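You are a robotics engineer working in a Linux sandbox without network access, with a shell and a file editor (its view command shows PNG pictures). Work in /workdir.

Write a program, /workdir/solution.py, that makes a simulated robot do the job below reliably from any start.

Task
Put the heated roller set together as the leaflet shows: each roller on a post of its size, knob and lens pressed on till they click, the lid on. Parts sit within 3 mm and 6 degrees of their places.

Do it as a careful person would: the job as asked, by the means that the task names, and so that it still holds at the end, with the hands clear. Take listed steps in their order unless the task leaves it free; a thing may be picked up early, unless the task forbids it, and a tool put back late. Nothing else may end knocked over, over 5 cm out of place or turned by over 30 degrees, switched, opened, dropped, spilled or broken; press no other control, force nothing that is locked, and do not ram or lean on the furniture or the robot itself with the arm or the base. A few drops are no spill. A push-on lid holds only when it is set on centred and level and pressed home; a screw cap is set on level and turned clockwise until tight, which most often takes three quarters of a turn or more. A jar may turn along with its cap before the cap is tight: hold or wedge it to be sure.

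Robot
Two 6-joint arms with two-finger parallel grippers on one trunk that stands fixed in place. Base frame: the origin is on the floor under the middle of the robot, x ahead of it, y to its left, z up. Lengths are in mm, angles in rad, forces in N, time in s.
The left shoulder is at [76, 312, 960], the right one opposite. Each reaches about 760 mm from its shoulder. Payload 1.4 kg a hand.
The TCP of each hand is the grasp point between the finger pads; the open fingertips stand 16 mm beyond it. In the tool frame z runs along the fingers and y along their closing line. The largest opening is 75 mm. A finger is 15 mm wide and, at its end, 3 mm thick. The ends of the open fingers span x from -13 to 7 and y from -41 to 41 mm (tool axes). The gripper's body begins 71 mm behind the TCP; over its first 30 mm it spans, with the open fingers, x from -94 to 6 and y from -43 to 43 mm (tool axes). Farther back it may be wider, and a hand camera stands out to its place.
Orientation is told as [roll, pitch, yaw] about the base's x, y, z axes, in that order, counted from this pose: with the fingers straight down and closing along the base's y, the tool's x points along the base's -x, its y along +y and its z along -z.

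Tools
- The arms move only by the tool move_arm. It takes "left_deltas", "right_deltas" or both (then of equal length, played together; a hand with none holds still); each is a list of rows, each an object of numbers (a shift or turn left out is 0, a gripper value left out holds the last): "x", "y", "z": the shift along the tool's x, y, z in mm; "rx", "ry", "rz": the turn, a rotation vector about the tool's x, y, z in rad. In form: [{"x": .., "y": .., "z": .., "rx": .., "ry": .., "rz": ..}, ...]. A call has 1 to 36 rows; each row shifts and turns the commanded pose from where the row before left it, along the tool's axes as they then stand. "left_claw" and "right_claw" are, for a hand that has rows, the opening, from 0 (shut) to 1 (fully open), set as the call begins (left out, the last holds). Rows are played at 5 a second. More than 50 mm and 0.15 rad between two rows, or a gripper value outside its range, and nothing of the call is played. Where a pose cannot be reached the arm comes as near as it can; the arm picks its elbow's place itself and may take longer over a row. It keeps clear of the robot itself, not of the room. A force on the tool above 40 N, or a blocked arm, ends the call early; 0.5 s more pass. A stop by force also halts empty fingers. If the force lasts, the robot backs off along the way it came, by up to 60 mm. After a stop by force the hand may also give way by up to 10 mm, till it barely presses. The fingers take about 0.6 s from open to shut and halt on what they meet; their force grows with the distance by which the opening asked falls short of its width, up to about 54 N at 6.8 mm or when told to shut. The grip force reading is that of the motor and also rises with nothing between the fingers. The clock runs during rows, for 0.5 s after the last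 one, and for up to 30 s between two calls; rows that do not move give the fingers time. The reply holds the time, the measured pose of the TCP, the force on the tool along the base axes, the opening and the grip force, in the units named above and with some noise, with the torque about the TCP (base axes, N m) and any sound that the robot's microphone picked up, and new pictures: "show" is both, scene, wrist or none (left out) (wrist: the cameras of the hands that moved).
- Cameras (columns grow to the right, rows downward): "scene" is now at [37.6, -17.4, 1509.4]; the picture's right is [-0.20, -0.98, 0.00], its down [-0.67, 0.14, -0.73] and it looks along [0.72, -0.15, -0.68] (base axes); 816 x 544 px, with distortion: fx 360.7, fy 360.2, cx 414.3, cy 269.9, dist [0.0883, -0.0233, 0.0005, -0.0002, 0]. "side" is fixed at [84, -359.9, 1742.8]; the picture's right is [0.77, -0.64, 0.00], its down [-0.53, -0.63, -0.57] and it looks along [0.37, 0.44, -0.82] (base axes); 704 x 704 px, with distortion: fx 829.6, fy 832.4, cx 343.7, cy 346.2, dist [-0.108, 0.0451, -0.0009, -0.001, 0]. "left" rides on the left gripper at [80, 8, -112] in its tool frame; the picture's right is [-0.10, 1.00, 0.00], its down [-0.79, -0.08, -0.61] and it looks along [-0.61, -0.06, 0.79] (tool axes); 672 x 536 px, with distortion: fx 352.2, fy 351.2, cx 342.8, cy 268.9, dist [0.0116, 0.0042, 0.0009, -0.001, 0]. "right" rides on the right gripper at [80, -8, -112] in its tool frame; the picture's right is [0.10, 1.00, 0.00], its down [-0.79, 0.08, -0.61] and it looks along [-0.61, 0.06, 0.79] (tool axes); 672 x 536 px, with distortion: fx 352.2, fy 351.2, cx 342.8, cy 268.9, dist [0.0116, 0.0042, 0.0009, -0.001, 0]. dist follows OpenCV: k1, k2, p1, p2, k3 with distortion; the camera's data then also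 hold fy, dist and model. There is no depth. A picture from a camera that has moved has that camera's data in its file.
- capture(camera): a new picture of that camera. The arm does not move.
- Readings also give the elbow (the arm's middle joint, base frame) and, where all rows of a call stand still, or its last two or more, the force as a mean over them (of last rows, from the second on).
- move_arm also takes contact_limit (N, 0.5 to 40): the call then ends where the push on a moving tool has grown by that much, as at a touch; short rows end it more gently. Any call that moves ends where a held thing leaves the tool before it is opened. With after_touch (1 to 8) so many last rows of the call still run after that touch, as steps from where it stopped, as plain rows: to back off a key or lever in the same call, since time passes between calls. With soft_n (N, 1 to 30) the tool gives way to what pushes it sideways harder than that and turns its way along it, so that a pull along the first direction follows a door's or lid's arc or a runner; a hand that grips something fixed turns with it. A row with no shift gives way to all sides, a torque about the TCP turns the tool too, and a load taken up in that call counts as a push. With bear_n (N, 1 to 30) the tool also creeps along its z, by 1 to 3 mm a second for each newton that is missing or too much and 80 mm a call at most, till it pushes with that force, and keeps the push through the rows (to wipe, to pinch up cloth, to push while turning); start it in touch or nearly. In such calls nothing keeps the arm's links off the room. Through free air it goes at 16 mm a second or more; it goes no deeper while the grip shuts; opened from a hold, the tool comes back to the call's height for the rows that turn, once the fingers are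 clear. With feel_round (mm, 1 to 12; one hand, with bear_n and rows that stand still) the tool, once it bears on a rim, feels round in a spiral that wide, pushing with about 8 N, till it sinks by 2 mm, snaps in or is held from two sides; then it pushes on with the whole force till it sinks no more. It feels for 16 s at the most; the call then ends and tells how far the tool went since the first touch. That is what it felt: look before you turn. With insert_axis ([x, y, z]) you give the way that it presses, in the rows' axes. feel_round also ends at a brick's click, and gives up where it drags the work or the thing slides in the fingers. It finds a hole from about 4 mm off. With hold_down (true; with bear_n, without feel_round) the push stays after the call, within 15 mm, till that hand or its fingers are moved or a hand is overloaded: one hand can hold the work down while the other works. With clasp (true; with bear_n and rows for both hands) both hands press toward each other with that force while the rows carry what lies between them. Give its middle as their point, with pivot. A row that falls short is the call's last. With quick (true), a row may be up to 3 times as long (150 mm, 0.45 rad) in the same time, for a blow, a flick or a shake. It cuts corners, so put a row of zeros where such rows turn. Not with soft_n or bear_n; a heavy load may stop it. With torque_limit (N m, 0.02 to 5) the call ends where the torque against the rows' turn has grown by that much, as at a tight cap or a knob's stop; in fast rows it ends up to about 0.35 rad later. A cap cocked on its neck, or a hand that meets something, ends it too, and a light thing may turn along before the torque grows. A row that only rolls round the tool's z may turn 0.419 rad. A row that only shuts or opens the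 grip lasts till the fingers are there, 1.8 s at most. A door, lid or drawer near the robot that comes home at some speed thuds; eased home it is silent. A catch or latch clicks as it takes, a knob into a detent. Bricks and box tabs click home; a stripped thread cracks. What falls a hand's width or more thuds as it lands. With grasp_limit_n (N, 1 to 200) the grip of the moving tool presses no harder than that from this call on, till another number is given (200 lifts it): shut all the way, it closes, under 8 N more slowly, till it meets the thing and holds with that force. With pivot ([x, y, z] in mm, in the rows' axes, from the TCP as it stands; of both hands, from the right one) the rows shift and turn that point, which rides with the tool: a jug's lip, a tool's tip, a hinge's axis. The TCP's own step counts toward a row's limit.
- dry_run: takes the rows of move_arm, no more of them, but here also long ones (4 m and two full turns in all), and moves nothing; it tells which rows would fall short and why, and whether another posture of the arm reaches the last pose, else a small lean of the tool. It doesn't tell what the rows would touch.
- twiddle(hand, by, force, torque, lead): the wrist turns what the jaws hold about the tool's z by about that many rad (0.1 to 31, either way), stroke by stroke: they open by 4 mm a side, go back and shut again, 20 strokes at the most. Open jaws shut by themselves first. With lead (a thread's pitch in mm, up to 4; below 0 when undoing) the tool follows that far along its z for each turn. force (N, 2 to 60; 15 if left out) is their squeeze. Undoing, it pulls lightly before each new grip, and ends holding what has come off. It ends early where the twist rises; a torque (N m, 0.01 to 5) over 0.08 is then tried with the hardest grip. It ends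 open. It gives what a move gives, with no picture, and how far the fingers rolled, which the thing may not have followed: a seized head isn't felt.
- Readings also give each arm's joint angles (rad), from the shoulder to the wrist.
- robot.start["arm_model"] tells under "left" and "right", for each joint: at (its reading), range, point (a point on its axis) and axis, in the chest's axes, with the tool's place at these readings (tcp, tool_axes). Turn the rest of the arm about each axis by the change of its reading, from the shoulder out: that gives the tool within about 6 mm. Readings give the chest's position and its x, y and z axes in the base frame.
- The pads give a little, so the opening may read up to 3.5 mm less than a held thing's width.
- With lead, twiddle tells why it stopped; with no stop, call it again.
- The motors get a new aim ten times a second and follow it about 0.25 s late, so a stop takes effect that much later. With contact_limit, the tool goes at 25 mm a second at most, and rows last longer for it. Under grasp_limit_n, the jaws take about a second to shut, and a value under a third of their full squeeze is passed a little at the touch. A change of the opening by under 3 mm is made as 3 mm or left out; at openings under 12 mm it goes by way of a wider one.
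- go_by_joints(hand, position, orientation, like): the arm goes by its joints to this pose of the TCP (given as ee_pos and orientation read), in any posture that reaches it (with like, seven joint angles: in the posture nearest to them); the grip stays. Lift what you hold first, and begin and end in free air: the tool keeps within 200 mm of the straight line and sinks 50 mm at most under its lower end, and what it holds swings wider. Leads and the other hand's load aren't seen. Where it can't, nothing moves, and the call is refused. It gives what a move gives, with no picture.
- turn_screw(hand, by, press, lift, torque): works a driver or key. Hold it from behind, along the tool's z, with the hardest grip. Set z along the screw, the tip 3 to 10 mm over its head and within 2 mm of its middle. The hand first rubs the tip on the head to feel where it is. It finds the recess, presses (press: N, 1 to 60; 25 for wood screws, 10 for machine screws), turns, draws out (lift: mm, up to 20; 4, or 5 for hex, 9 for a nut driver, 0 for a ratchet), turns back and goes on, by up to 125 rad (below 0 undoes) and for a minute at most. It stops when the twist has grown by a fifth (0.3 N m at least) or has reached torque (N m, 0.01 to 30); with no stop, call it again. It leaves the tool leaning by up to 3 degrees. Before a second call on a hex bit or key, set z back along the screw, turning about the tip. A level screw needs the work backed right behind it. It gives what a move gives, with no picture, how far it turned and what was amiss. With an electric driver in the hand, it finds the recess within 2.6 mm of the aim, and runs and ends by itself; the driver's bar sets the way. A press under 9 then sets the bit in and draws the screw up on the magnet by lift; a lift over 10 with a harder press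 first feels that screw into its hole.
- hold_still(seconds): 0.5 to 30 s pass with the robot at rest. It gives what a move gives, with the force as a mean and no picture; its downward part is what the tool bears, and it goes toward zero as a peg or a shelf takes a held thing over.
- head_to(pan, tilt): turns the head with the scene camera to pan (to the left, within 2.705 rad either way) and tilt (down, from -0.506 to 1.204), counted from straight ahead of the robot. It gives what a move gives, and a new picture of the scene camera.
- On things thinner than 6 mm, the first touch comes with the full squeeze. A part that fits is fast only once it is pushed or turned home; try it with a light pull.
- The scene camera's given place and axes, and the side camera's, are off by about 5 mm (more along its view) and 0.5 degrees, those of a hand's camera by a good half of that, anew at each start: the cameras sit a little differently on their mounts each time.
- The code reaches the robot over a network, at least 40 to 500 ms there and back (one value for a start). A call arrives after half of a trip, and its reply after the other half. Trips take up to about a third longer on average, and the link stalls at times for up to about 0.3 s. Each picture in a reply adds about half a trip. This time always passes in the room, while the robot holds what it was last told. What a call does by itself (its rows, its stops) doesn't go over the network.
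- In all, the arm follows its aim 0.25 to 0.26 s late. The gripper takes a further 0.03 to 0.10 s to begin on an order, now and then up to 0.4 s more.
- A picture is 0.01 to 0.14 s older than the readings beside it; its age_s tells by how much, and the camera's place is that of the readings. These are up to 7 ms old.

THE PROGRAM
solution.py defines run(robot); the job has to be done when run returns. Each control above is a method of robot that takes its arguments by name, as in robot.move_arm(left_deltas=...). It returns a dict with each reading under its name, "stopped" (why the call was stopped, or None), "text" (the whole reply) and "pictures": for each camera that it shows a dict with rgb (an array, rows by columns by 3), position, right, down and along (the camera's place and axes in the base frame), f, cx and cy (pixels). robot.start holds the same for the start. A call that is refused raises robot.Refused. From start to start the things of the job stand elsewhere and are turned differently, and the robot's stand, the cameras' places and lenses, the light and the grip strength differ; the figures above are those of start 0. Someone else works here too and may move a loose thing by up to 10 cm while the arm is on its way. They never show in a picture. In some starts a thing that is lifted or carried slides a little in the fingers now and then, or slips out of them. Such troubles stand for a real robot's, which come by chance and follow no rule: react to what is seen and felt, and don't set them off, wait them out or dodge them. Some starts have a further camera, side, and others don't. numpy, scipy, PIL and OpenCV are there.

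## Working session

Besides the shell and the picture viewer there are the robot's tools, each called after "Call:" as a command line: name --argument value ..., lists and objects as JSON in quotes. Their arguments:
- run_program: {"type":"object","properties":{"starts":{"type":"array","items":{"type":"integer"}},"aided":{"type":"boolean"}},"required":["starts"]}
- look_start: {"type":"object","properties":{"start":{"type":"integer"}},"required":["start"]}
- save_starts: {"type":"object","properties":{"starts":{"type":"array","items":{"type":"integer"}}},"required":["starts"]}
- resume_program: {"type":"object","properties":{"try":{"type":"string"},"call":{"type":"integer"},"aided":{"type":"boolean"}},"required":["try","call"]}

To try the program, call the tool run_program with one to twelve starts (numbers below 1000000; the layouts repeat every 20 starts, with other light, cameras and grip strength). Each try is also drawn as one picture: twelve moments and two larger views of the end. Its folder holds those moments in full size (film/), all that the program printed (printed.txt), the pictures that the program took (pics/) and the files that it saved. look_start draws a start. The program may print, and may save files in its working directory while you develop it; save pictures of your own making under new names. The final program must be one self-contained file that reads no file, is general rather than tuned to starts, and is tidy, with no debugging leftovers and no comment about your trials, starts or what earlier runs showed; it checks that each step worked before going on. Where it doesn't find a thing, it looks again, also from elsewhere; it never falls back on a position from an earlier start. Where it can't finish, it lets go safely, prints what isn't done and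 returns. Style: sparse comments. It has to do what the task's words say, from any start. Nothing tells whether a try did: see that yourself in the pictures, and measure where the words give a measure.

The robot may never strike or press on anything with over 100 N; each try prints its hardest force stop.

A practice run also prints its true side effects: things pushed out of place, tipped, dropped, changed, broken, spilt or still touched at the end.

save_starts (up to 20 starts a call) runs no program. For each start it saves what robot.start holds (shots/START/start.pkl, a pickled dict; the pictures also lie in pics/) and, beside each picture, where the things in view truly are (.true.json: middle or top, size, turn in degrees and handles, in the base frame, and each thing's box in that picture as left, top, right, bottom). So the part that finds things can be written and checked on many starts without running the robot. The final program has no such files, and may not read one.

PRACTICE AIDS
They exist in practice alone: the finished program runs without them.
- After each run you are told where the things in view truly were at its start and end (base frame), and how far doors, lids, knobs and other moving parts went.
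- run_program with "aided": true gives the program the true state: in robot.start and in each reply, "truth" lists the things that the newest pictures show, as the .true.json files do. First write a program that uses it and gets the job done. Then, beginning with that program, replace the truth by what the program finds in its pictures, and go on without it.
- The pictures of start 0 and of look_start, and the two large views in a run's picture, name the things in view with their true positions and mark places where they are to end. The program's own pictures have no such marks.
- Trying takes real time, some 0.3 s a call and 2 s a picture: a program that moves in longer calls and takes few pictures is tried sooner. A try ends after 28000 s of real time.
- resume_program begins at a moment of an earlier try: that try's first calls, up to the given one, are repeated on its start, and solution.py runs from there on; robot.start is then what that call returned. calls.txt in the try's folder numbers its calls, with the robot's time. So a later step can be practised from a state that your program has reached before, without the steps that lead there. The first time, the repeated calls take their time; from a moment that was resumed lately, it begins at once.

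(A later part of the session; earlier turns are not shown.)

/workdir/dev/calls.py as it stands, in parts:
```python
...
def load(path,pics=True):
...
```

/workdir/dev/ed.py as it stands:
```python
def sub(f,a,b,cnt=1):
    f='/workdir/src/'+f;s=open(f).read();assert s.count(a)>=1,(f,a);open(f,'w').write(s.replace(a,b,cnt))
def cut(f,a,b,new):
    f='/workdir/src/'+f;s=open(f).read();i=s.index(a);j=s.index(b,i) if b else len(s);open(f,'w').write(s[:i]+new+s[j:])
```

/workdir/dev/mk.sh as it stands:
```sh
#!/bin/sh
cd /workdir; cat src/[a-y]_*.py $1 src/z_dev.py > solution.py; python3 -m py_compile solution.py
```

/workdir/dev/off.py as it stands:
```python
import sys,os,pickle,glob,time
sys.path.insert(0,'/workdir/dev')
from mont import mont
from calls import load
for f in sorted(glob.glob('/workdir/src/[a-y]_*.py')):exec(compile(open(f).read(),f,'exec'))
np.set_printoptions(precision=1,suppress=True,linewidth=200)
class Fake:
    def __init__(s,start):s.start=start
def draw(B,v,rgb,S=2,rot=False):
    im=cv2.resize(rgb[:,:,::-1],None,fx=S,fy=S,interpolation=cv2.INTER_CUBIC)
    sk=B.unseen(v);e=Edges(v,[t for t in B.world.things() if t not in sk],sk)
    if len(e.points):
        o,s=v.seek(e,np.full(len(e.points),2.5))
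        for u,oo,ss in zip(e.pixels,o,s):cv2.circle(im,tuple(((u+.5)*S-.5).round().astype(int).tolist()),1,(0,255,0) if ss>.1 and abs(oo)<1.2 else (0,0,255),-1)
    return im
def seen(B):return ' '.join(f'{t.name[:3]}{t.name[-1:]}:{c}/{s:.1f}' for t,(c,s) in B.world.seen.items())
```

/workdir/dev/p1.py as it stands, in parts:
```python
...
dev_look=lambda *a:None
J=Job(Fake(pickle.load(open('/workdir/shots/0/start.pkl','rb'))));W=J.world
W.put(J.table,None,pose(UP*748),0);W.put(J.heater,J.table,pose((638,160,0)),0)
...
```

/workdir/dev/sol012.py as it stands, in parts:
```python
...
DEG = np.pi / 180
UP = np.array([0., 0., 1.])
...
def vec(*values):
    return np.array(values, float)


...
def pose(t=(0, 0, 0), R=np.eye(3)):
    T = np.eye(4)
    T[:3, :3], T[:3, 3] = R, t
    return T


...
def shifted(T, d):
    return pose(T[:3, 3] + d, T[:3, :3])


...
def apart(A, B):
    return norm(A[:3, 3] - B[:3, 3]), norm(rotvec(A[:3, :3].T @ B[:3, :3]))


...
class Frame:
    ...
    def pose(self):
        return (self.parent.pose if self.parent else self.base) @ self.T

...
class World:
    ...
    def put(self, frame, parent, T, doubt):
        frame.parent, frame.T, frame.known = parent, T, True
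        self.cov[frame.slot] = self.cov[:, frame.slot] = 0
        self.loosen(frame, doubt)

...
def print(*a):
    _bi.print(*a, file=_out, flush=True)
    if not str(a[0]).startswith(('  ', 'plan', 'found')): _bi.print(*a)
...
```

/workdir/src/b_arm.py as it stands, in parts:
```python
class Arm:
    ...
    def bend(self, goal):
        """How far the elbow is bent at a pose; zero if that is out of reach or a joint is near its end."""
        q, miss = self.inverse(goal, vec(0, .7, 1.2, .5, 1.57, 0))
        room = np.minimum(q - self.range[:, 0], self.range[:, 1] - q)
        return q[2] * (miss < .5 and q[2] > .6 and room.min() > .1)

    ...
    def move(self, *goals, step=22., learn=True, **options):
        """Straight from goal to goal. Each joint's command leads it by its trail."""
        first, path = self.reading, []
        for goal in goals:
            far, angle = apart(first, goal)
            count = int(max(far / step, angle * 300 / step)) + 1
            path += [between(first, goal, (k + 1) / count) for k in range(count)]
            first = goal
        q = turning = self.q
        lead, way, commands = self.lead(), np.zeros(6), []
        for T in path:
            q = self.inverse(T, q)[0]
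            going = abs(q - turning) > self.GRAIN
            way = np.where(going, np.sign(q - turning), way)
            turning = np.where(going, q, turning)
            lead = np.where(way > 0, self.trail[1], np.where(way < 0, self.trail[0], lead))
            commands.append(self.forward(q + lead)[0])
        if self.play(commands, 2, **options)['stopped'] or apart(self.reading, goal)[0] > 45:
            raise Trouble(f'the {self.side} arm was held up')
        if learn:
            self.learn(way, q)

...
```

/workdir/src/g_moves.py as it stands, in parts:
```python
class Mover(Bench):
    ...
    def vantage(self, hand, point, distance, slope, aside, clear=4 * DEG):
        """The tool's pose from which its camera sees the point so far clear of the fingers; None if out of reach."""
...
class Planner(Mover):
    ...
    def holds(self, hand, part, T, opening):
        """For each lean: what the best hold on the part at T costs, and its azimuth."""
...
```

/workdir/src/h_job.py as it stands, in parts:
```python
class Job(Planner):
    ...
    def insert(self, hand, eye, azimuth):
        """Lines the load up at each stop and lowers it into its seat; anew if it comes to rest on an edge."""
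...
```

```bash
cd /workdir; python3 - <<'E'
import sys;sys.path.insert(0,'/workdir/dev')
from ed import *
sub('b_arm.py',"['stopped'] or apart(self.reading, goal)[0] > 45:","['stopped'] or learn and apart(self.reading, goal)[0] > 45:")
E
cat > dev/p2.py <<'E'
from off import *
dev_look=lambda *a:None
J=Job(Fake(pickle.load(open('/workdir/shots/0/start.pkl','rb'))));W=J.world
W.put(J.table,None,pose(UP*748),0);W.put(J.heater,J.table,pose((638,160,0)),0)
for p in J.parts[:-1]:W.put(p,J.heater,pose(p.seat),0)
for part in J.parts[7:9]:
    for hand in J.hands:print(part.name,hand.side,J.holds(hand, part, shifted(part.pose, UP * 10), 0).T)
for a in (10,0,-10):
    T=J.vantage(J.right,vec(654,160,783+45),400,32*DEG,a*DEG,12*DEG);print(T,J.right.bend(T))
E
cd dev; python3 p2.py; ./mk.sh
```

```text
lens left [[ 0.4  0.   0.   0.   0.   0.1  0.2  0.2  0.4  0.5  0.6  0.8]
 [-0.2 -0.2 -0.2 -0.2 -0.2 -0.2 -0.2 -0.2 -0.2 -0.2 -0.2 -0.2]]
lens right [[inf inf inf inf inf inf inf inf inf inf inf inf]
 [inf inf inf inf inf inf inf inf inf inf inf inf]]
knob left [[ inf  1.6  0.9  0.8  0.9  1.   1.1  1.2  1.4  1.5  1.6  1.7]
 [ inf -0.4 -0.4 -0.4 -0.4 -0.4 -0.4 -0.4 -0.4 -0.4 -0.4 -0.4]]
knob right [[inf inf inf inf inf inf inf 1.8 1.4 1.5 1.6 1.7]
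 [inf inf inf inf inf inf inf 0.7 0.7 0.7 0.7 0.7]]
[[  -0.5   -0.8    0.4  512.6]
 [  -0.6    0.7    0.5    7.9]
 [  -0.6   -0.    -0.8 1000.9]
 [   0.     0.     0.     1. ]] 0.8656481267590148
[[  -0.6   -0.6    0.5  488.4]
 [  -0.5    0.8    0.4   34.8]
 [  -0.6    0.    -0.8 1000.9]
 [   0.     0.     0.     1. ]] 0.9483216731858354
[[  -0.7   -0.5    0.5  469.1]
 [  -0.4    0.9    0.3   65.5]
 [  -0.6    0.    -0.8 1000.9]
 [   0.     0.     0.     1. ]] 0.8674070427538045
```

Call:
run_program --starts '[8,9,10,11,12,13,14,15,16,17,18,19]' --aided true

```text
start 8: the program ran to its end; ended at 1588 s after 526 calls; force stops 0; side effects: none; picture: runs/013_start8/film.png
truly, at the start (base frame, mm): large roller middle [503.0, 257.0, 779.0], turned 180.0 degrees; large roller middle [503.0, 187.0, 779.0], turned 180.0 degrees; medium roller middle [503.0, 119.0, 779.0], turned 180.0 degrees; medium roller middle [503.0, 55.0, 779.0], turned 180.0 degrees; small roller middle [503.0, -45.0, 779.0], turned 180.0 degrees; small roller middle [503.0, -103.0, 779.0], turned 180.0 degrees; pin cup middle [503.0, -197.0, 774.0], turned 180.0 degrees; roller lid middle [661.0, -110.0, 793.0], turned -90.0 degrees; heat knob middle [553.0, -140.0, 757.0], turned 180.0 degrees; lamp lens middle [563.0, -200.0, 758.0], turned 180.0 degrees; hair towel middle [576.0, 576.0, 763.0], its own corners [[556.0, 567.0, 745.0], [682.0, 479.0, 748.0], [667.0, 660.0, 745.0], [465.0, 712.0, 745.0]], 33% lying open
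truly, at the end (base frame, mm): large roller middle [685.0, 228.0, 815.0], turned 179.0 degrees; large roller middle [625.0, 228.0, 815.0], turned -173.0 degrees; medium roller middle [625.0, 177.0, 815.0], turned -160.0 degrees; medium roller middle [685.0, 177.0, 815.0], turned -162.0 degrees; small roller middle [685.0, 134.0, 815.0], turned -147.0 degrees; small roller middle [625.0, 134.0, 815.0], turned -134.0 degrees; pin cup middle [654.0, 90.0, 810.0], turned -160.0 degrees; roller lid middle [661.0, -110.0, 793.0], turned -90.0 degrees; heat knob middle [557.0, 89.0, 793.0], turned -156.0 degrees; lamp lens middle [574.0, 235.0, 794.0], turned -131.0 degrees; hair towel middle [576.0, 576.0, 763.0], its own corners [[556.0, 567.0, 745.0], [682.0, 479.0, 748.0], [667.0, 660.0, 745.0], [465.0, 712.0, 745.0]], 33% lying open
Trying again: the knob was not found.
Trying again: the knob was not found.
Trying again: the knob was not found.
Trying again: the knob was not found.
Trying again: the knob was not found.
Trying again: the knob was not found.
Stopped: the knob could not be put in its place.
Not done: knob, lid.
calls 526 clock 1587.4 real 1671 cpu 324

start 9: the program ran to its end; ended at 1551 s after 524 calls; force stops 0; side effects: none; picture: runs/013_start9/film.png
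truly, at the start (base frame, mm): large roller middle [503.0, 257.0, 779.0], turned 180.0 degrees; large roller middle [503.0, 187.0, 779.0], turned 180.0 degrees; medium roller middle [503.0, 119.0, 779.0], turned 180.0 degrees; medium roller middle [503.0, 55.0, 779.0], turned 180.0 degrees; small roller middle [503.0, -45.0, 779.0], turned 180.0 degrees; small roller middle [503.0, -103.0, 779.0], turned 180.0 degrees; pin cup middle [503.0, -197.0, 774.0], turned 180.0 degrees; roller lid middle [661.0, -110.0, 793.0], turned -90.0 degrees; heat knob middle [553.0, -140.0, 757.0], turned 180.0 degrees; lamp lens middle [563.0, -200.0, 758.0], turned 180.0 degrees; green work board middle [575.0, 25.0, 744.0], turned -90.0 degrees; roller heater middle [638.0, 160.0, 791.0], turned -90.0 degrees
truly, at the end (base frame, mm): large roller middle [625.0, 227.0, 815.0], turned 180.0 degrees; large roller middle [685.0, 228.0, 815.0], turned -172.0 degrees; medium roller middle [685.0, 178.0, 815.0], turned -158.0 degrees; medium roller middle [624.0, 177.0, 815.0], turned -153.0 degrees; small roller middle [685.0, 134.0, 815.0], turned -147.0 degrees; small roller middle [624.0, 134.0, 815.0], turned -134.0 degrees; pin cup middle [654.0, 90.0, 810.0], turned -107.0 degrees; roller lid middle [661.0, -110.0, 793.0], turned -90.0 degrees; heat knob middle [560.0, 86.0, 793.0], turned -155.0 degrees; lamp lens middle [574.0, 235.0, 794.0], turned -128.0 degrees; hair towel middle [576.0, 576.0, 763.0], its own corners [[556.0, 567.0, 745.0], [682.0, 479.0, 748.0], [667.0, 660.0, 745.0], [465.0, 712.0, 745.0]], 33% lying open
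Trying again: the knob was not found.
Trying again: the knob was not found.
Trying again: the knob was not found.
Trying again: the knob was not found.
Trying again: the knob was not found.
Trying again: the knob was not found.
Stopped: the knob could not be put in its place.
Not done: knob, lid.
calls 524 clock 1550.7 real 1631 cpu 309

start 10: the program ran to its end; ended at 875 s after 285 calls; force stops 0; side effects: none; picture: runs/013_start10/film.png
truly, at the start (base frame, mm): large roller middle [503.0, 257.0, 779.0], turned 180.0 degrees; large roller middle [503.0, 187.0, 779.0], turned 180.0 degrees; medium roller middle [503.0, 119.0, 779.0], turned 180.0 degrees; medium roller middle [503.0, 55.0, 779.0], turned 180.0 degrees; small roller middle [503.0, -45.0, 779.0], turned 180.0 degrees; small roller middle [503.0, -103.0, 779.0], turned 180.0 degrees; pin cup middle [503.0, -197.0, 774.0], turned 180.0 degrees; roller lid middle [661.0, -110.0, 793.0], turned -90.0 degrees; heat knob middle [553.0, -140.0, 757.0], turned 180.0 degrees; lamp lens middle [563.0, -200.0, 758.0], turned 180.0 degrees; green work board middle [575.0, 25.0, 744.0], turned -90.0 degrees; roller heater middle [638.0, 160.0, 791.0], turned -90.0 degrees
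truly, at the end (base frame, mm): large roller middle [651.0, 206.0, 835.0], turned -160.0 degrees; large roller middle [685.0, 228.0, 815.0], turned -172.0 degrees; medium roller middle [503.0, 119.0, 779.0], turned 180.0 degrees; medium roller middle [503.0, 55.0, 779.0], turned 180.0 degrees; small roller middle [503.0, -45.0, 779.0], turned 180.0 degrees; small roller middle [503.0, -103.0, 779.0], turned 180.0 degrees; pin cup middle [503.0, -197.0, 774.0], turned 180.0 degrees; roller lid middle [661.0, -110.0, 793.0], turned -90.0 degrees; heat knob middle [553.0, -140.0, 757.0], turned 180.0 degrees; lamp lens middle [563.0, -200.0, 758.0], turned 180.0 degrees; hair towel middle [576.0, 576.0, 763.0], its own corners [[556.0, 567.0, 745.0], [682.0, 479.0, 748.0], [667.0, 660.0, 745.0], [465.0, 712.0, 745.0]], 33% lying open
Trying again: the large roller was not found.
Trying again: the large roller was not found.
Trying again: the large roller was not found.
Trying again: the large roller was not found.
Trying again: the large roller was not found.
Trying again: the large roller was not found.
Trying again: the large roller was not found.
Trying again: the large roller was not found.
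Stopped: the large roller could not be put in its place.
Not done: large roller, medium roller, medium roller, small roller, small roller, pin cup, lens, knob, lid.
calls 285 clock 874.8 real 896 cpu 137

start 11: the program ran to its end; ended at 759 s after 323 calls; force stops 0; side effects: none; picture: runs/013_start11/film.png
truly, at the start (base frame, mm): large roller middle [503.0, 257.0, 779.0], turned 180.0 degrees; large roller middle [503.0, 187.0, 779.0], turned 180.0 degrees; medium roller middle [503.0, 119.0, 779.0], turned 180.0 degrees; medium roller middle [503.0, 55.0, 779.0], turned 180.0 degrees; small roller middle [503.0, -45.0, 779.0], turned 180.0 degrees; small roller middle [503.0, -103.0, 779.0], turned 180.0 degrees; pin cup middle [503.0, -197.0, 774.0], turned 180.0 degrees; roller lid middle [661.0, -110.0, 793.0], turned -90.0 degrees; heat knob middle [553.0, -140.0, 757.0], turned 180.0 degrees; lamp lens middle [563.0, -200.0, 758.0], turned 180.0 degrees; green work board middle [575.0, 25.0, 744.0], turned -90.0 degrees; roller heater middle [638.0, 160.0, 791.0], turned -90.0 degrees
truly, at the end (base frame, mm): large roller middle [624.0, 228.0, 815.0], turned 179.0 degrees; large roller middle [684.0, 228.0, 815.0], turned -166.0 degrees; medium roller middle [685.0, 178.0, 815.0], turned -164.0 degrees; medium roller middle [625.0, 178.0, 815.0], turned -155.0 degrees; small roller middle [684.0, 133.0, 815.0], turned -148.0 degrees; small roller middle [625.0, 134.0, 815.0], turned -144.0 degrees; pin cup middle [654.0, 90.0, 810.0], turned 176.0 degrees; roller lid middle [653.0, 159.0, 829.0], turned -90.0 degrees; heat knob middle [573.0, 100.0, 793.0], turned -159.0 degrees; lamp lens middle [573.0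, 235.0, 794.0], turned -129.0 degrees; hair towel middle [576.0, 576.0, 763.0], its own corners [[556.0, 567.0, 745.0], [682.0, 479.0, 748.0], [667.0, 660.0, 745.0], [465.0, 712.0, 745.0]], 33% lying open
Trying again: the lid is not where it was.
Trying again: the lid is not in the grip.
Trying again: the lid is not where it was.
The roller set is put together.
calls 323 clock 758.6 real 1154 cpu 200

start 12: the program ran to its end; ended at 771 s after 319 calls; force stops 0; side effects: none; picture: runs/013_start12/film.png
truly, at the start (base frame, mm): large roller middle [503.0, 257.0, 779.0], turned 180.0 degrees; large roller middle [503.0, 187.0, 779.0], turned 180.0 degrees; medium roller middle [503.0, 119.0, 779.0], turned 180.0 degrees; medium roller middle [503.0, 55.0, 779.0], turned 180.0 degrees; small roller middle [503.0, -45.0, 779.0], turned 180.0 degrees; small roller middle [503.0, -103.0, 779.0], turned 180.0 degrees; pin cup middle [503.0, -197.0, 774.0], turned 180.0 degrees; roller lid middle [661.0, -110.0, 793.0], turned -90.0 degrees; heat knob middle [553.0, -140.0, 757.0], turned 180.0 degrees; lamp lens middle [563.0, -200.0, 758.0], turned 180.0 degrees; hair towel middle [576.0, 576.0, 763.0], its own corners [[556.0, 567.0, 745.0], [682.0, 479.0, 748.0], [667.0, 660.0, 745.0], [465.0, 712.0, 745.0]], 33% lying open
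truly, at the end (base frame, mm): large roller middle [625.0, 227.0, 815.0], turned 179.0 degrees; large roller middle [684.0, 228.0, 815.0], turned -170.0 degrees; medium roller middle [624.0, 178.0, 815.0], turned -149.0 degrees; medium roller middle [684.0, 178.0, 815.0], turned -153.0 degrees; small roller middle [684.0, 133.0, 815.0], turned -147.0 degrees; small roller middle [624.0, 134.0, 815.0], turned -135.0 degrees; pin cup middle [655.0, 91.0, 810.0], turned 179.0 degrees; roller lid middle [654.0, 159.0, 829.0], turned -90.0 degrees; heat knob middle [573.0, 100.0, 793.0], turned -159.0 degrees; lamp lens middle [573.0, 235.0, 794.0], turned -132.0 degrees; hair towel middle [576.0, 576.0, 763.0], its own corners [[556.0, 567.0, 745.0], [682.0, 479.0, 748.0], [667.0, 660.0, 745.0], [465.0, 712.0, 745.0]], 33% lying open
The roller set is put together.
calls 319 clock 771.0 real 1117 cpu 173

start 13: the program ran to its end; ended at 441 s after 176 calls; force stops 0; side effects: none; picture: runs/013_start13/film.png
truly, at the start (base frame, mm): large roller middle [503.0, 257.0, 779.0], turned 180.0 degrees; large roller middle [503.0, 187.0, 779.0], turned 180.0 degrees; medium roller middle [503.0, 119.0, 779.0], turned 180.0 degrees; medium roller middle [503.0, 55.0, 779.0], turned 180.0 degrees; small roller middle [503.0, -45.0, 779.0], turned 180.0 degrees; small roller middle [503.0, -103.0, 779.0], turned 180.0 degrees; pin cup middle [503.0, -197.0, 774.0], turned 180.0 degrees; roller lid middle [661.0, -110.0, 793.0], turned -90.0 degrees; heat knob middle [553.0, -140.0, 757.0], turned 180.0 degrees; lamp lens middle [563.0, -200.0, 758.0], turned 180.0 degrees; hair towel middle [576.0, 576.0, 763.0], its own corners [[556.0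, 567.0, 745.0], [682.0, 479.0, 748.0], [667.0, 660.0, 745.0], [465.0, 712.0, 745.0]], 33% lying open
truly, at the end (base frame, mm): large roller middle [684.0, 228.0, 815.0], turned 180.0 degrees; large roller middle [624.0, 228.0, 815.0], turned -173.0 degrees; medium roller middle [684.0, 178.0, 815.0], turned -158.0 degrees; medium roller middle [625.0, 178.0, 815.0], turned -154.0 degrees; small roller middle [684.0, 133.0, 815.0], turned -147.0 degrees; small roller middle [624.0, 134.0, 815.0], turned -144.0 degrees; pin cup middle [654.0, 90.0, 810.0], turned 178.0 degrees; roller lid middle [661.0, -110.0, 793.0], turned -90.0 degrees; heat knob middle [553.0, -140.0, 757.0], turned 180.0 degrees; lamp lens middle [563.0, -200.0, 758.0], turned 180.0 degrees
Trying again: the pin cup is not where it was.
Trying again: the left arm was held up.
Trying again: the left arm was held up.
Trying again: the left arm was held up.
Trying again: the left arm was held up.
Trying again: the left arm was held up.
Stopped: the pin cup could not be put in its place.
The hands could not be cleared: the left arm was held up.
Not done: pin cup, lens, knob, lid.
calls 176 clock 441.3 real 625 cpu 87

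start 14: the program ran to its end; ended at 792 s after 300 calls; force stops 0; side effects: none; picture: runs/013_start14/film.png
truly, at the start (base frame, mm): large roller middle [503.0, 257.0, 779.0], turned 180.0 degrees; large roller middle [503.0, 187.0, 779.0], turned 180.0 degrees; medium roller middle [503.0, 119.0, 779.0], turned 180.0 degrees; medium roller middle [503.0, 55.0, 779.0], turned 180.0 degrees; small roller middle [503.0, -45.0, 779.0], turned 180.0 degrees; small roller middle [503.0, -103.0, 779.0], turned 180.0 degrees; pin cup middle [503.0, -197.0, 774.0], turned 180.0 degrees; roller lid middle [661.0, -110.0, 793.0], turned -90.0 degrees; heat knob middle [553.0, -140.0, 757.0], turned 180.0 degrees; lamp lens middle [563.0, -200.0, 758.0], turned 180.0 degrees; hair towel middle [576.0, 576.0, 763.0], its own corners [[556.0, 567.0, 745.0], [682.0, 479.0, 748.0], [667.0, 660.0, 745.0], [465.0, 712.0, 745.0]], 33% lying open
truly, at the end (base frame, mm): large roller middle [685.0, 227.0, 815.0], turned 179.0 degrees; large roller middle [624.0, 228.0, 815.0], turned -173.0 degrees; medium roller middle [685.0, 177.0, 815.0], turned -159.0 degrees; medium roller middle [625.0, 177.0, 815.0], turned -153.0 degrees; small roller middle [685.0, 134.0, 815.0], turned -137.0 degrees; small roller middle [624.0, 134.0, 815.0], turned -135.0 degrees; pin cup middle [654.0, 90.0, 810.0], turned 178.0 degrees; roller lid middle [661.0, -110.0, 793.0], turned -90.0 degrees; heat knob middle [539.0, 131.0, 761.0], turned -9.0 degrees; lamp lens middle [574.0, 235.0, 794.0], turned -132.0 degrees; hair towel middle [576.0, 576.0, 763.0], its own corners [[556.0, 567.0, 745.0], [682.0, 479.0, 748.0], [667.0, 660.0, 745.0], [465.0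, 712.0, 745.0]], 33% lying open
Trying again: the knob is not where it was.
Trying again: the knob is not where it was.
Trying again: the knob is not where it was.
Stopped: the knob could not be put in its place.
Not done: knob, lid.
calls 300 clock 792.2 real 1143 cpu 215

start 15: the program ran to its end; ended at 394 s after 177 calls; force stops 0; side effects: none; picture: runs/013_start15/film.png
truly, at the start (base frame, mm): large roller middle [503.0, 257.0, 779.0], turned 180.0 degrees; large roller middle [503.0, 187.0, 779.0], turned 180.0 degrees; medium roller middle [503.0, 119.0, 779.0], turned 180.0 degrees; medium roller middle [503.0, 55.0, 779.0], turned 180.0 degrees; small roller middle [503.0, -45.0, 779.0], turned 180.0 degrees; small roller middle [503.0, -103.0, 779.0], turned 180.0 degrees; pin cup middle [503.0, -197.0, 774.0], turned 180.0 degrees; roller lid middle [661.0, -110.0, 793.0], turned -90.0 degrees; heat knob middle [553.0, -140.0, 757.0], turned 180.0 degrees; lamp lens middle [563.0, -200.0, 758.0], turned 180.0 degrees; hair towel middle [576.0, 576.0, 763.0], its own corners [[556.0, 567.0, 745.0], [682.0, 479.0, 748.0], [667.0, 660.0, 745.0], [465.0, 712.0, 745.0]], 33% lying open
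truly, at the end (base frame, mm): large roller middle [684.0, 228.0, 815.0], turned 180.0 degrees; large roller middle [624.0, 228.0, 815.0], turned -172.0 degrees; medium roller middle [685.0, 178.0, 815.0], turned -158.0 degrees; medium roller middle [624.0, 178.0, 815.0], turned -143.0 degrees; small roller middle [685.0, 134.0, 815.0], turned -146.0 degrees; small roller middle [624.0, 134.0, 815.0], turned -134.0 degrees; pin cup middle [654.0, 90.0, 810.0], turned 179.0 degrees; roller lid middle [661.0, -110.0, 793.0], turned -90.0 degrees; heat knob middle [553.0, -140.0, 757.0], turned 180.0 degrees; lamp lens middle [577.0, -175.0, 758.0], turned -167.0 degrees
Trying again: the left arm was held up.
Trying again: the left arm was held up.
Trying again: the left arm was held up.
Trying again: the left arm was held up.
Trying again: the left arm was held up.
Trying again: the left arm was held up.
Trying again: the left arm was held up.
Stopped: the pin cup could not be put in its place.
The hands could not be cleared: the left arm was held up.
Not done: pin cup, lens, knob, lid.
calls 177 clock 394.1 real 594 cpu 86

start 16: the program ran to its end; ended at 583 s after 251 calls; force stops 0; side effects: none; picture: runs/013_start16/film.png
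truly, at the start (base frame, mm): large roller middle [503.0, 257.0, 779.0], turned 180.0 degrees; large roller middle [503.0, 187.0, 779.0], turned 180.0 degrees; medium roller middle [503.0, 119.0, 779.0], turned 180.0 degrees; medium roller middle [503.0, 55.0, 779.0], turned 180.0 degrees; small roller middle [503.0, -45.0, 779.0], turned 180.0 degrees; small roller middle [503.0, -103.0, 779.0], turned 180.0 degrees; pin cup middle [503.0, -197.0, 774.0], turned 180.0 degrees; roller lid middle [661.0, -110.0, 793.0], turned -90.0 degrees; heat knob middle [553.0, -140.0, 757.0], turned 180.0 degrees; lamp lens middle [563.0, -200.0, 758.0], turned 180.0 degrees; roller heater middle [638.0, 160.0, 791.0], turned -90.0 degrees; green work board middle [575.0, 25.0, 744.0], turned -90.0 degrees
truly, at the end (base frame, mm): large roller middle [624.0, 229.0, 815.0], turned 177.0 degrees; large roller middle [685.0, 228.0, 815.0], turned -172.0 degrees; medium roller middle [685.0, 178.0, 815.0], turned -159.0 degrees; medium roller middle [625.0, 178.0, 815.0], turned -154.0 degrees; small roller middle [685.0, 134.0, 815.0], turned -146.0 degrees; small roller middle [624.0, 134.0, 815.0], turned -144.0 degrees; pin cup middle [654.0, 90.0, 810.0], turned 179.0 degrees; roller lid middle [661.0, -110.0, 793.0], turned -90.0 degrees; heat knob middle [573.0, 100.0, 794.0], turned -160.0 degrees; lamp lens middle [573.0, 235.0, 794.0], turned -130.0 degrees; hair towel middle [576.0, 576.0, 763.0], its own corners [[556.0, 567.0, 745.0], [682.0, 479.0, 748.0], [667.0, 660.0, 745.0], [465.0, 712.0, 745.0]], 33% lying open
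Trying again: the knob is not where it was.
Trying again: the knob is not where it was.
Trying again: the knob is not where it was.
Trying again: the knob is not where it was.
Stopped: the knob could not be put in its place.
Not done: knob, lid.
calls 251 clock 583.2 real 906 cpu 146

start 17: the program ran to its end; ended at 420 s after 185 calls; force stops 0; side effects: none; picture: runs/013_start17/film.png
truly, at the start (base frame, mm): large roller middle [503.0, 257.0, 779.0], turned 180.0 degrees; large roller middle [503.0, 187.0, 779.0], turned 180.0 degrees; medium roller middle [503.0, 119.0, 779.0], turned 180.0 degrees; medium roller middle [503.0, 55.0, 779.0], turned 180.0 degrees; small roller middle [503.0, -45.0, 779.0], turned 180.0 degrees; small roller middle [503.0, -103.0, 779.0], turned 180.0 degrees; pin cup middle [503.0, -197.0, 774.0], turned 180.0 degrees; roller lid middle [661.0, -110.0, 793.0], turned -90.0 degrees; heat knob middle [553.0, -140.0, 757.0], turned 180.0 degrees; lamp lens middle [563.0, -200.0, 758.0], turned 180.0 degrees; green work board middle [575.0, 25.0, 744.0], turned -90.0 degrees; roller heater middle [638.0, 160.0, 791.0], turned -90.0 degrees
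truly, at the end (base frame, mm): large roller middle [625.0, 228.0, 815.0], turned 178.0 degrees; large roller middle [685.0, 227.0, 815.0], turned -173.0 degrees; medium roller middle [624.0, 177.0, 815.0], turned -160.0 degrees; medium roller middle [685.0, 177.0, 815.0], turned -131.0 degrees; small roller middle [684.0, 133.0, 815.0], turned -156.0 degrees; small roller middle [625.0, 134.0, 815.0], turned -144.0 degrees; pin cup middle [654.0, 90.0, 810.0], turned 179.0 degrees; roller lid middle [661.0, -110.0, 793.0], turned -90.0 degrees; heat knob middle [553.0, -140.0, 757.0], turned 180.0 degrees; lamp lens middle [563.0, -200.0, 758.0], turned 180.0 degrees
Trying again: no hand can take the pin cup to its place.
Trying again: no hand can take the pin cup to its place.
Trying again: no hand can take the pin cup to its place.
Trying again: no hand can take the pin cup to its place.
Trying again: no hand can take the pin cup to its place.
Trying again: no hand can take the pin cup to its place.
Trying again: no hand can take the pin cup to its place.
Stopped: the pin cup could not be put in its place.
Not done: pin cup, lens, knob, lid.
calls 185 clock 419.5 real 631 cpu 90

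start 18: the program ran to its end; ended at 1652 s after 547 calls; force stops 0; side effects: none; picture: runs/013_start18/film.png
truly, at the start (base frame, mm): large roller middle [503.0, 257.0, 779.0], turned 180.0 degrees; large roller middle [503.0, 187.0, 779.0], turned 180.0 degrees; medium roller middle [503.0, 119.0, 779.0], turned 180.0 degrees; medium roller middle [503.0, 55.0, 779.0], turned 180.0 degrees; small roller middle [503.0, -45.0, 779.0], turned 180.0 degrees; small roller middle [503.0, -103.0, 779.0], turned 180.0 degrees; pin cup middle [503.0, -197.0, 774.0], turned 180.0 degrees; roller lid middle [661.0, -110.0, 793.0], turned -90.0 degrees; heat knob middle [553.0, -140.0, 757.0], turned 180.0 degrees; lamp lens middle [563.0, -200.0, 758.0], turned 180.0 degrees; hair towel middle [576.0, 576.0, 763.0], its own corners [[556.0, 567.0, 745.0], [682.0, 479.0, 748.0], [667.0, 660.0, 745.0], [465.0, 712.0, 745.0]], 33% lying open
truly, at the end (base frame, mm): large roller middle [624.0, 228.0, 815.0], turned 179.0 degrees; large roller middle [684.0, 228.0, 815.0], turned -170.0 degrees; medium roller middle [624.0, 178.0, 815.0], turned -153.0 degrees; medium roller middle [685.0, 178.0, 815.0], turned -152.0 degrees; small roller middle [685.0, 133.0, 815.0], turned -147.0 degrees; small roller middle [624.0, 134.0, 815.0], turned -135.0 degrees; pin cup middle [653.0, 91.0, 814.0], turned -178.0 degrees; roller lid middle [661.0, -110.0, 793.0], turned -90.0 degrees; heat knob middle [560.0, 88.0, 793.0], turned -155.0 degrees; lamp lens middle [574.0, 235.0, 794.0], turned -127.0 degrees; hair towel middle [576.0, 576.0, 763.0], its own corners [[556.0, 567.0, 745.0], [682.0, 479.0, 748.0], [667.0, 660.0, 745.0], [465.0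, 712.0, 745.0]], 33% lying open
Trying again: the lens is not where it was.
Trying again: the knob was not found.
Trying again: the knob was not found.
Trying again: the knob was not found.
Trying again: the knob was not found.
Trying again: the knob was not found.
Trying again: the knob was not found.
Stopped: the knob could not be put in its place.
Not done: knob, lid.
calls 547 clock 1652.4 real 1737 cpu 355

start 19: the program ran to its end; ended at 697 s after 310 calls; force stops 0; side effects: none; picture: runs/013_start19/film.png
truly, at the start (base frame, mm): large roller middle [503.0, 257.0, 779.0], turned 180.0 degrees; large roller middle [503.0, 187.0, 779.0], turned 180.0 degrees; medium roller middle [503.0, 119.0, 779.0], turned 180.0 degrees; medium roller middle [503.0, 55.0, 779.0], turned 180.0 degrees; small roller middle [503.0, -45.0, 779.0], turned 180.0 degrees; small roller middle [503.0, -103.0, 779.0], turned 180.0 degrees; pin cup middle [503.0, -197.0, 774.0], turned 180.0 degrees; roller lid middle [661.0, -110.0, 793.0], turned -90.0 degrees; heat knob middle [553.0, -140.0, 757.0], turned 180.0 degrees; lamp lens middle [563.0, -200.0, 758.0], turned 180.0 degrees; green work board middle [575.0, 25.0, 744.0], turned -90.0 degrees; roller heater middle [638.0, 160.0, 791.0], turned -90.0 degrees
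truly, at the end (base frame, mm): large roller middle [684.0, 227.0, 815.0], turned 179.0 degrees; large roller middle [625.0, 228.0, 815.0], turned -173.0 degrees; medium roller middle [624.0, 178.0, 815.0], turned -160.0 degrees; medium roller middle [685.0, 178.0, 815.0], turned -152.0 degrees; small roller middle [685.0, 133.0, 815.0], turned -147.0 degrees; small roller middle [625.0, 134.0, 815.0], turned -144.0 degrees; pin cup middle [654.0, 90.0, 810.0], turned 179.0 degrees; roller lid middle [655.0, 159.0, 829.0], turned -90.0 degrees; heat knob middle [574.0, 100.0, 793.0], turned -160.0 degrees; lamp lens middle [574.0, 235.0, 794.0], turned -129.0 degrees
The roller set is put together.
calls 310 clock 697.2 real 1085 cpu 170
```

```bash
cd /workdir; for s in 8 9; do echo == $s; awk '/^plan knob/{p=1} p' runs/013_start$s/log.txt | cut -c1-200 | sed 's/\] hea.*kno:/] kno:/' | head -24; done; echo == 10; head -40 runs/013_start10/log.txt | cut -c1-200
```

```text
== 8
plan knob right 2.0 [48.  19.9 39.5] False
    look #217 r [10.3 -3.7 10.9] [-0.1  2.2  2.5] kno:60/0.6 lid:209/0.9
    look #219 r [ 9.9 -1.5 10.8] [-0.1  2.3  2.3] kno:63/0.5 lid:145/0.8
    align [-1.9  0.3 -0.9] None
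    grasp miss [ 0.1 -0.4  0.5]
    opening 25.0
    look #222 r [10.2 -0.5 10.2] [-0.2  2.   2.3] kno:51/0.2 lid:97/0.9
     took slide_loads 248 275
    look #224 r [14.9 -8.3 11.3] [0.2 2.2 1.9] kno:50/0.6 lid:46/0.2 | err [10.6 11.7 -4.9] tilt 1/19.7
    look #228 r [20.1 -9.2  9.5] [-0.3  2.3  1.8] kno:45/0.1 lid:32/0.3 | err [12.6 12.9 -0.1] tilt 19/1.1
    align [-3.6 -3.2 -9.8] None
    look #232 r [20.1 -9.1  9.5] [-0.3  2.3  1.8] kno:48/0.2 lid:17/0.1 | err [12.9 13.3  0. ] tilt 19/1.1
    align [-0.2  0.2  0.4] None
    down [2.8 3.1 3.8] [-0.9 -0.7] [-0.5 -0.3  3.9]
    look #239 r [20.1 -8.1  9.2] [-0.3  2.1  1.8] kno:61/0.3
    look #242 l [-2.   0.3  3.7] [-0.3 -4.4 -1.9] hea:35/0.7 lar:23/0.7 lar:67/0.9 med:19/1.0 sma:7/0.7 sma:41/1.0 pin:26/0.7 len:15/1.0 lid:66/0.9
    look #244 l [-0.8 -2.   1.9] [ 1.7 -3.6 -2.3] hea:36/0.5 lar:15/1.0 med:28/0.8 med:17/0.5 sma:35/0.6 sma:56/0.8 pin:27/0.7 len:12/1.0 lid:126/0.9
    look #247 r [10.7 -4.6  5.6] [-1.1  1.4  3.2] hea:34/0.3 lar:23/0.5 lar:37/0.8 med:27/0.9 med:38/1.0 sma:54/0.7 pin:23/0.4 len:11/0.8 lid:97/0.6
     took turn_camera 172 448
    look #250 l [ 1.   2.5 -0.1] [-2.4 -3.3 -1.2] hea:40/0.7 lar:47/1.0 lar:82/0.9 med:20/0.9 med:35/0.8 sma:58/1.0 pin:13/0.9 len:17/1.0 lid:94/0.8
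    look #253 r [ 1.1 -7.9 12.8] [1.9 1.2 1.2] hea:36/0.4 lar:17/0.6 med:28/0.9 med:55/0.9 sma:40/0.6 sma:54/0.7 pin:25/0.5 len:9/0.9 lid:140/1.0
    look #256 l [-1.  -2.9  1.5] [ 0.6 -4.4 -2. ] hea:35/0.6 lar:32/0.8 lar:49/0.9 med:21/0.9 sma:31/0.8 sma:45/0.9 pin:21/0.8 len:9/1.0 lid:109/0.9
    look #259 r [ 2.7 -4.2  8.3] [0.9 1.4 1.9] hea:34/0.3 lar:21/0.5 lar:41/0.7 med:3/0.7 med:42/0.9 sma:26/0.6 pin:8/0.9 len:10/1.0 lid:153/0.9
    seated? [-0.4 -0.6 -1.1] [ 0.  -0.2] 0.0 (np.int64(15), np.float64(0.6666666666666666))
== 9
plan knob right 1.9 [48.  18.6 38.8] False
    look #208 r [  6.8 -10.   -6.8] [ 1.  -0.2  1.7] kno:61/0.7 lid:222/0.7
    look #210 r [  6.6 -10.1  -7. ] [ 1.  -0.1  1.7] kno:66/0.4 lid:152/0.7
    align [ 1.9 -0.2  1.7] None
    grasp miss [-1.1 -0.3  0.9]
    opening 24.9
    look #214 r [  6.9 -10.3  -7.7] [ 1.1 -0.1  1.7] kno:49/0.3 lid:93/0.8
     took slide_loads 225 239
    look #216 r [ 9.  -8.6 -5.6] [ 1.2 -0.   1.3] kno:51/0.6 | err [ 9.2 11.3 -5.4] tilt 0/9.4
    look #219 r [ 9.3 -5.  -7.9] [0.7 0.  0.9] kno:52/0.5 lid:61/0.3 | err [ 9.1 11.6 -3.8] tilt 9/0.5
    align [-2.8  2.7 -1.4] None
    look #221 r [ 9.7 -5.2 -8. ] [0.6 0.1 0.9] kno:52/0.5 lid:101/0.6 | err [10.3 11.2 -3.3] tilt 9/0.8
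    align [0.4 0.3 0.1] None
    down [1.4 2.2 2.2] [-0.3 -0.5] [0.  0.2 4. ]
    look #228 r [ 9.5 -6.3 -7.7] [ 0.8 -0.   0.9] kno:58/0.5 lid:31/0.5
    look #231 l [-3.2 -7.2  1.4] [-3.2  0.4  0.1] hea:37/0.7 lar:18/0.8 lar:68/0.9 med:15/1.0 sma:13/0.8 sma:60/0.9 pin:28/0.5 len:13/0.8 lid:63/0.8
    look #234 r [ 9.1 -6.9 -2.6] [ 1.4 -0.5  1.7] hea:36/0.4 lar:36/0.7 lar:49/0.8 med:36/0.8 med:49/0.9 sma:37/1.0 sma:49/0.9 pin:16/0.5 len:11/0.8 lid:140/1.0
    look #237 l [-0.8 -7.1 -1.1] [-3.2 -1.9  0.5] hea:36/0.4 lar:19/1.0 med:28/0.6 med:20/0.5 sma:37/0.4 sma:57/0.6 pin:29/0.5 len:13/0.9 lid:102/1.0
    look #240 r [12.7 -1.8 -4. ] [ 1.1 -0.1  1.6] hea:34/0.4 lar:3/0.7 lar:36/0.8 med:18/0.9 med:38/1.0 sma:54/0.9 pin:6/0.0 len:11/0.8 lid:89/0.8
    look #243 l [-5.2 -5.4  4.3] [-1.8  2.4 -0.6] hea:42/0.7 lar:48/0.9 lar:83/0.9 med:27/1.0 med:44/0.8 sma:19/0.9 pin:14/0.8 len:18/0.9 lid:85/0.8
    look #246 r [  3.8 -10.8  -0.2] [ 1.1 -1.1  1.4] hea:35/0.5 lar:14/0.7 med:27/0.9 med:57/0.9 sma:37/0.8 sma:56/0.8 pin:27/0.6 len:10/1.0 lid:113/1.0
    look #249 l [-1.8 -3.   1.7] [-3.1 -0.8  0.5] hea:35/0.6 lar:14/0.8 lar:49/0.9 med:13/0.8 med:35/0.9 sma:32/0.4 sma:46/0.9 pin:20/0.4 len:9/1.0 lid:93/0.9
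    look #252 r [  6.  -10.   -3.2] [ 0.9 -1.1  1.5] hea:34/0.3 lar:2/0.5 lar:42/0.9 med:28/0.9 sma:9/1.0 pin:7/0.9 len:10/1.0 lid:158/1.0
    seated? [-0.2 -0.9 -1. ] [ 0.2 -0.4] 0.0 (np.int64(15), np.float64(0.6))
== 10
     took turn_camera 117 667
    look #6 r [-5.6  2.7 -9.2] [ 2.7 -4.8  0.7] hea:117/0.8 lar:46/0.9 lar:45/0.9 med:48/1.0 med:45/1.0 sma:49/0.9 sma:50/0.9 pin:45/1.0 len:12/0.9 kno:24/1.0 lid:162/0.9
found [('lar', [505.0, 185.0, 751.0]), ('lar', [505.0, 255.0, 751.0]), ('med', [505.0, 52.0, 751.0]), ('med', [504.0, 116.0, 751.0]), ('sma', [505.0, -48.0, 751.0]), ('sma', [505.0, -106.0, 751.0]), (
plan large roller left 0.7 [ 48.  -14.   -6.2] False
    look #9 l [-2.9 -0.7 -1.6] [-0.4 -0.2  0.2] hea:137/0.7 lar:101/1.0 lar:75/1.0 med:78/1.0 med:95/1.0 lid:104/0.9
    look #11 l [-3.2 -1.1 -1.5] [-0.4 -0.4  0.3] hea:118/0.5 lar:135/1.0 lar:101/1.0 med:80/0.9 med:101/1.0 lid:96/0.9
    align [ 1.7 -0.2  1.4] None
    grasp miss [ 1.4 -0.8  1. ]
    opening 35.9
    look #14 l [-3.3 -0.5 -1.4] [-0.4 -0.4  0.3] hea:56/0.6 lar:136/0.7 lar:148/0.8 med:86/0.7 med:108/0.7 lid:109/0.9
    look #16 l [-1.3 -4.1 -1.6] [-0.1 -0.3  0.4] hea:5/0.8 lar:136/0.6 | err [-0.7  0.2  0.2] tilt 0/0.4
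    look #19 l [-1.4 -4.1 -1.7] [-0.3 -0.3  0.3] hea:37/0.8 lar:135/0.6 | err [-0.6 -0.  -0.7] tilt 0/0.4
    align [-0.8  1.  -2.6] None
    down [-0.7 -0.5 -1.3] [0.2 0.1] [-0.1 -0.   5. ]
    look #26 l [-0.1 -3.  -0.7] [-0.3 -0.3  0.4] hea:45/0.9 lar:107/1.0
    seated? [0.4 0.  0.7] [-0.2 -0.1] 7.5 (np.int64(107), np.float64(0.9813084112149533))
plan large roller left 0.2 [36.  -5.  -6.9] False
    look #28 l [-1.7 -3.4 -3.4] [-0.4 -0.6  0.3] hea:133/0.9 lar:47/0.8 lar:109/0.9 med:77/1.0 lid:49/0.9
    look #30 l [-1.7 -3.7 -3.4] [-0.5 -0.7  0.1] hea:94/0.8 lar:46/0.5 lar:126/1.0 med:76/1.0 lid:41/0.9
    align [ 0.1 -0.2  0.9] None
    grasp miss [-0.7 -0.1  0.4]
    opening 35.9
    look #33 l [-2.2 -3.7 -3.1] [-0.5 -0.7  0.1] hea:34/0.4 lar:21/1.0 lar:127/1.0 med:64/0.9 lid:38/0.9
    look #35 l [-1.7 -1.2 -2.4] [-0.5 -0.5  0. ] hea:97/0.9 lar:9/1.0 lar:127/1.0 lid:39/0.9 | err [-1.3 -0.4 -0.2] tilt 1/0.7
    look #38 l [-1.7 -1.1 -2.5] [-0.4 -0.4 -0. ] hea:105/1.0 lar:17/0.9 lar:128/0.9 lid:38/1.0 | err [-0.4  0.3 -0.2] tilt 1/0.7
    align [-0.8  0.3  1.9] None
    down [39.6 -5.6 46.5] [-9.1  1.2] [-1.1  0.5  2.7]
     took dropped_home 138 168
    look #45 l [ 0.1 -2.  -1. ] [-0.4 -0.3  0. ] hea:18/0.8 lar:60/0.8 lar:10/0.0 lid:17/0.9
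    look #47 l [-1.1 -1.  -2.6] [-0.3 -0.6 -0. ] hea:129/0.9 lar:53/0.7 med:54/1.0 med:66/1.0 lid:105/0.9
    look #49 l [-1.3 -1.  -3.8] [-0.3 -0.8  0.1] hea:125/0.9 lar:49/0.7 med:26/0.9 med:59/0.9 lid:47/0.7
    look #51 l [-3.4 -2.9 -2.9] [-0.3 -0.6  0.1] hea:103/0.9 lar:63/0.8 med:42/1.0 med:58/0.9 sma:40/0.6 sma:29/0.5 pin:14/1.0 len:13/1.0 kno:22/1.0 lid:51/1.0
    look #53 l [-0.9 -1.1 -2.9] [-0.3 -0.8  0.3] hea:98/0.9 lar:27/0.7 med:48/0.9 med:51/0.9 sma:46/0.9 sma:45/0.9 pin:30/0.8 len:19/1.0 kno:11/0.7 lid:101/0.9
    look #56 r [-4.7  2.1 -8. ] [ 2.7 -4.8  0.4] hea:90/0.7 lar:15/0.3 med:47/1.0 med:46/0.9 sma:48/0.9 sma:49/0.9 pin:45/1.0 len:13/0.9 kno:24/1.0 lid:159/0.9
    look #59 l [-1.8  0.4 -2.8] [-0.3 -1.4  0.1] hea:27/1.0 med:46/0.9 med:47/0.9 sma:31/0.9 lid:17/1.0
    look #62 r [-4.   1.4 -1.2] [ 2.6 -5.7 -0. ] hea:7/1.0 med:32/0.9 sma:46/0.9 sma:45/0.9 kno:22/1.0 lid:30/1.0
    look #65 l [-0.2 -2.4 -5.5] [ 0.3 -0.6  0.2] hea:86/0.9 lar:40/0.8 med:5/1.0
    look #68 r [-2.5 -6.8 -5.3] [ 2.8 -4.1  0.3] pin:36/1.0 len:19/1.0 kno:17/1.0 lid:83/1.0
    look #71 l [-2.  -0.7 -3.4] [-0.4 -0.7  0.1] hea:95/0.8 lar:44/0.6 med:46/0.9 med:22/0.9 sma:50/0.9 sma:46/1.0 pin:31/0.9 len:19/0.9 kno:15/1.0 lid:149/1.0
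    look #74 r [ -7.4   1.  -10.1] [ 3.5 -3.8  0.2] hea:110/0.8 lar:34/0.4 med:52/0.9 med:47/1.0 sma:47/0.9 sma:25/0.8 kno:12/1.0 lid:197/0.9
```

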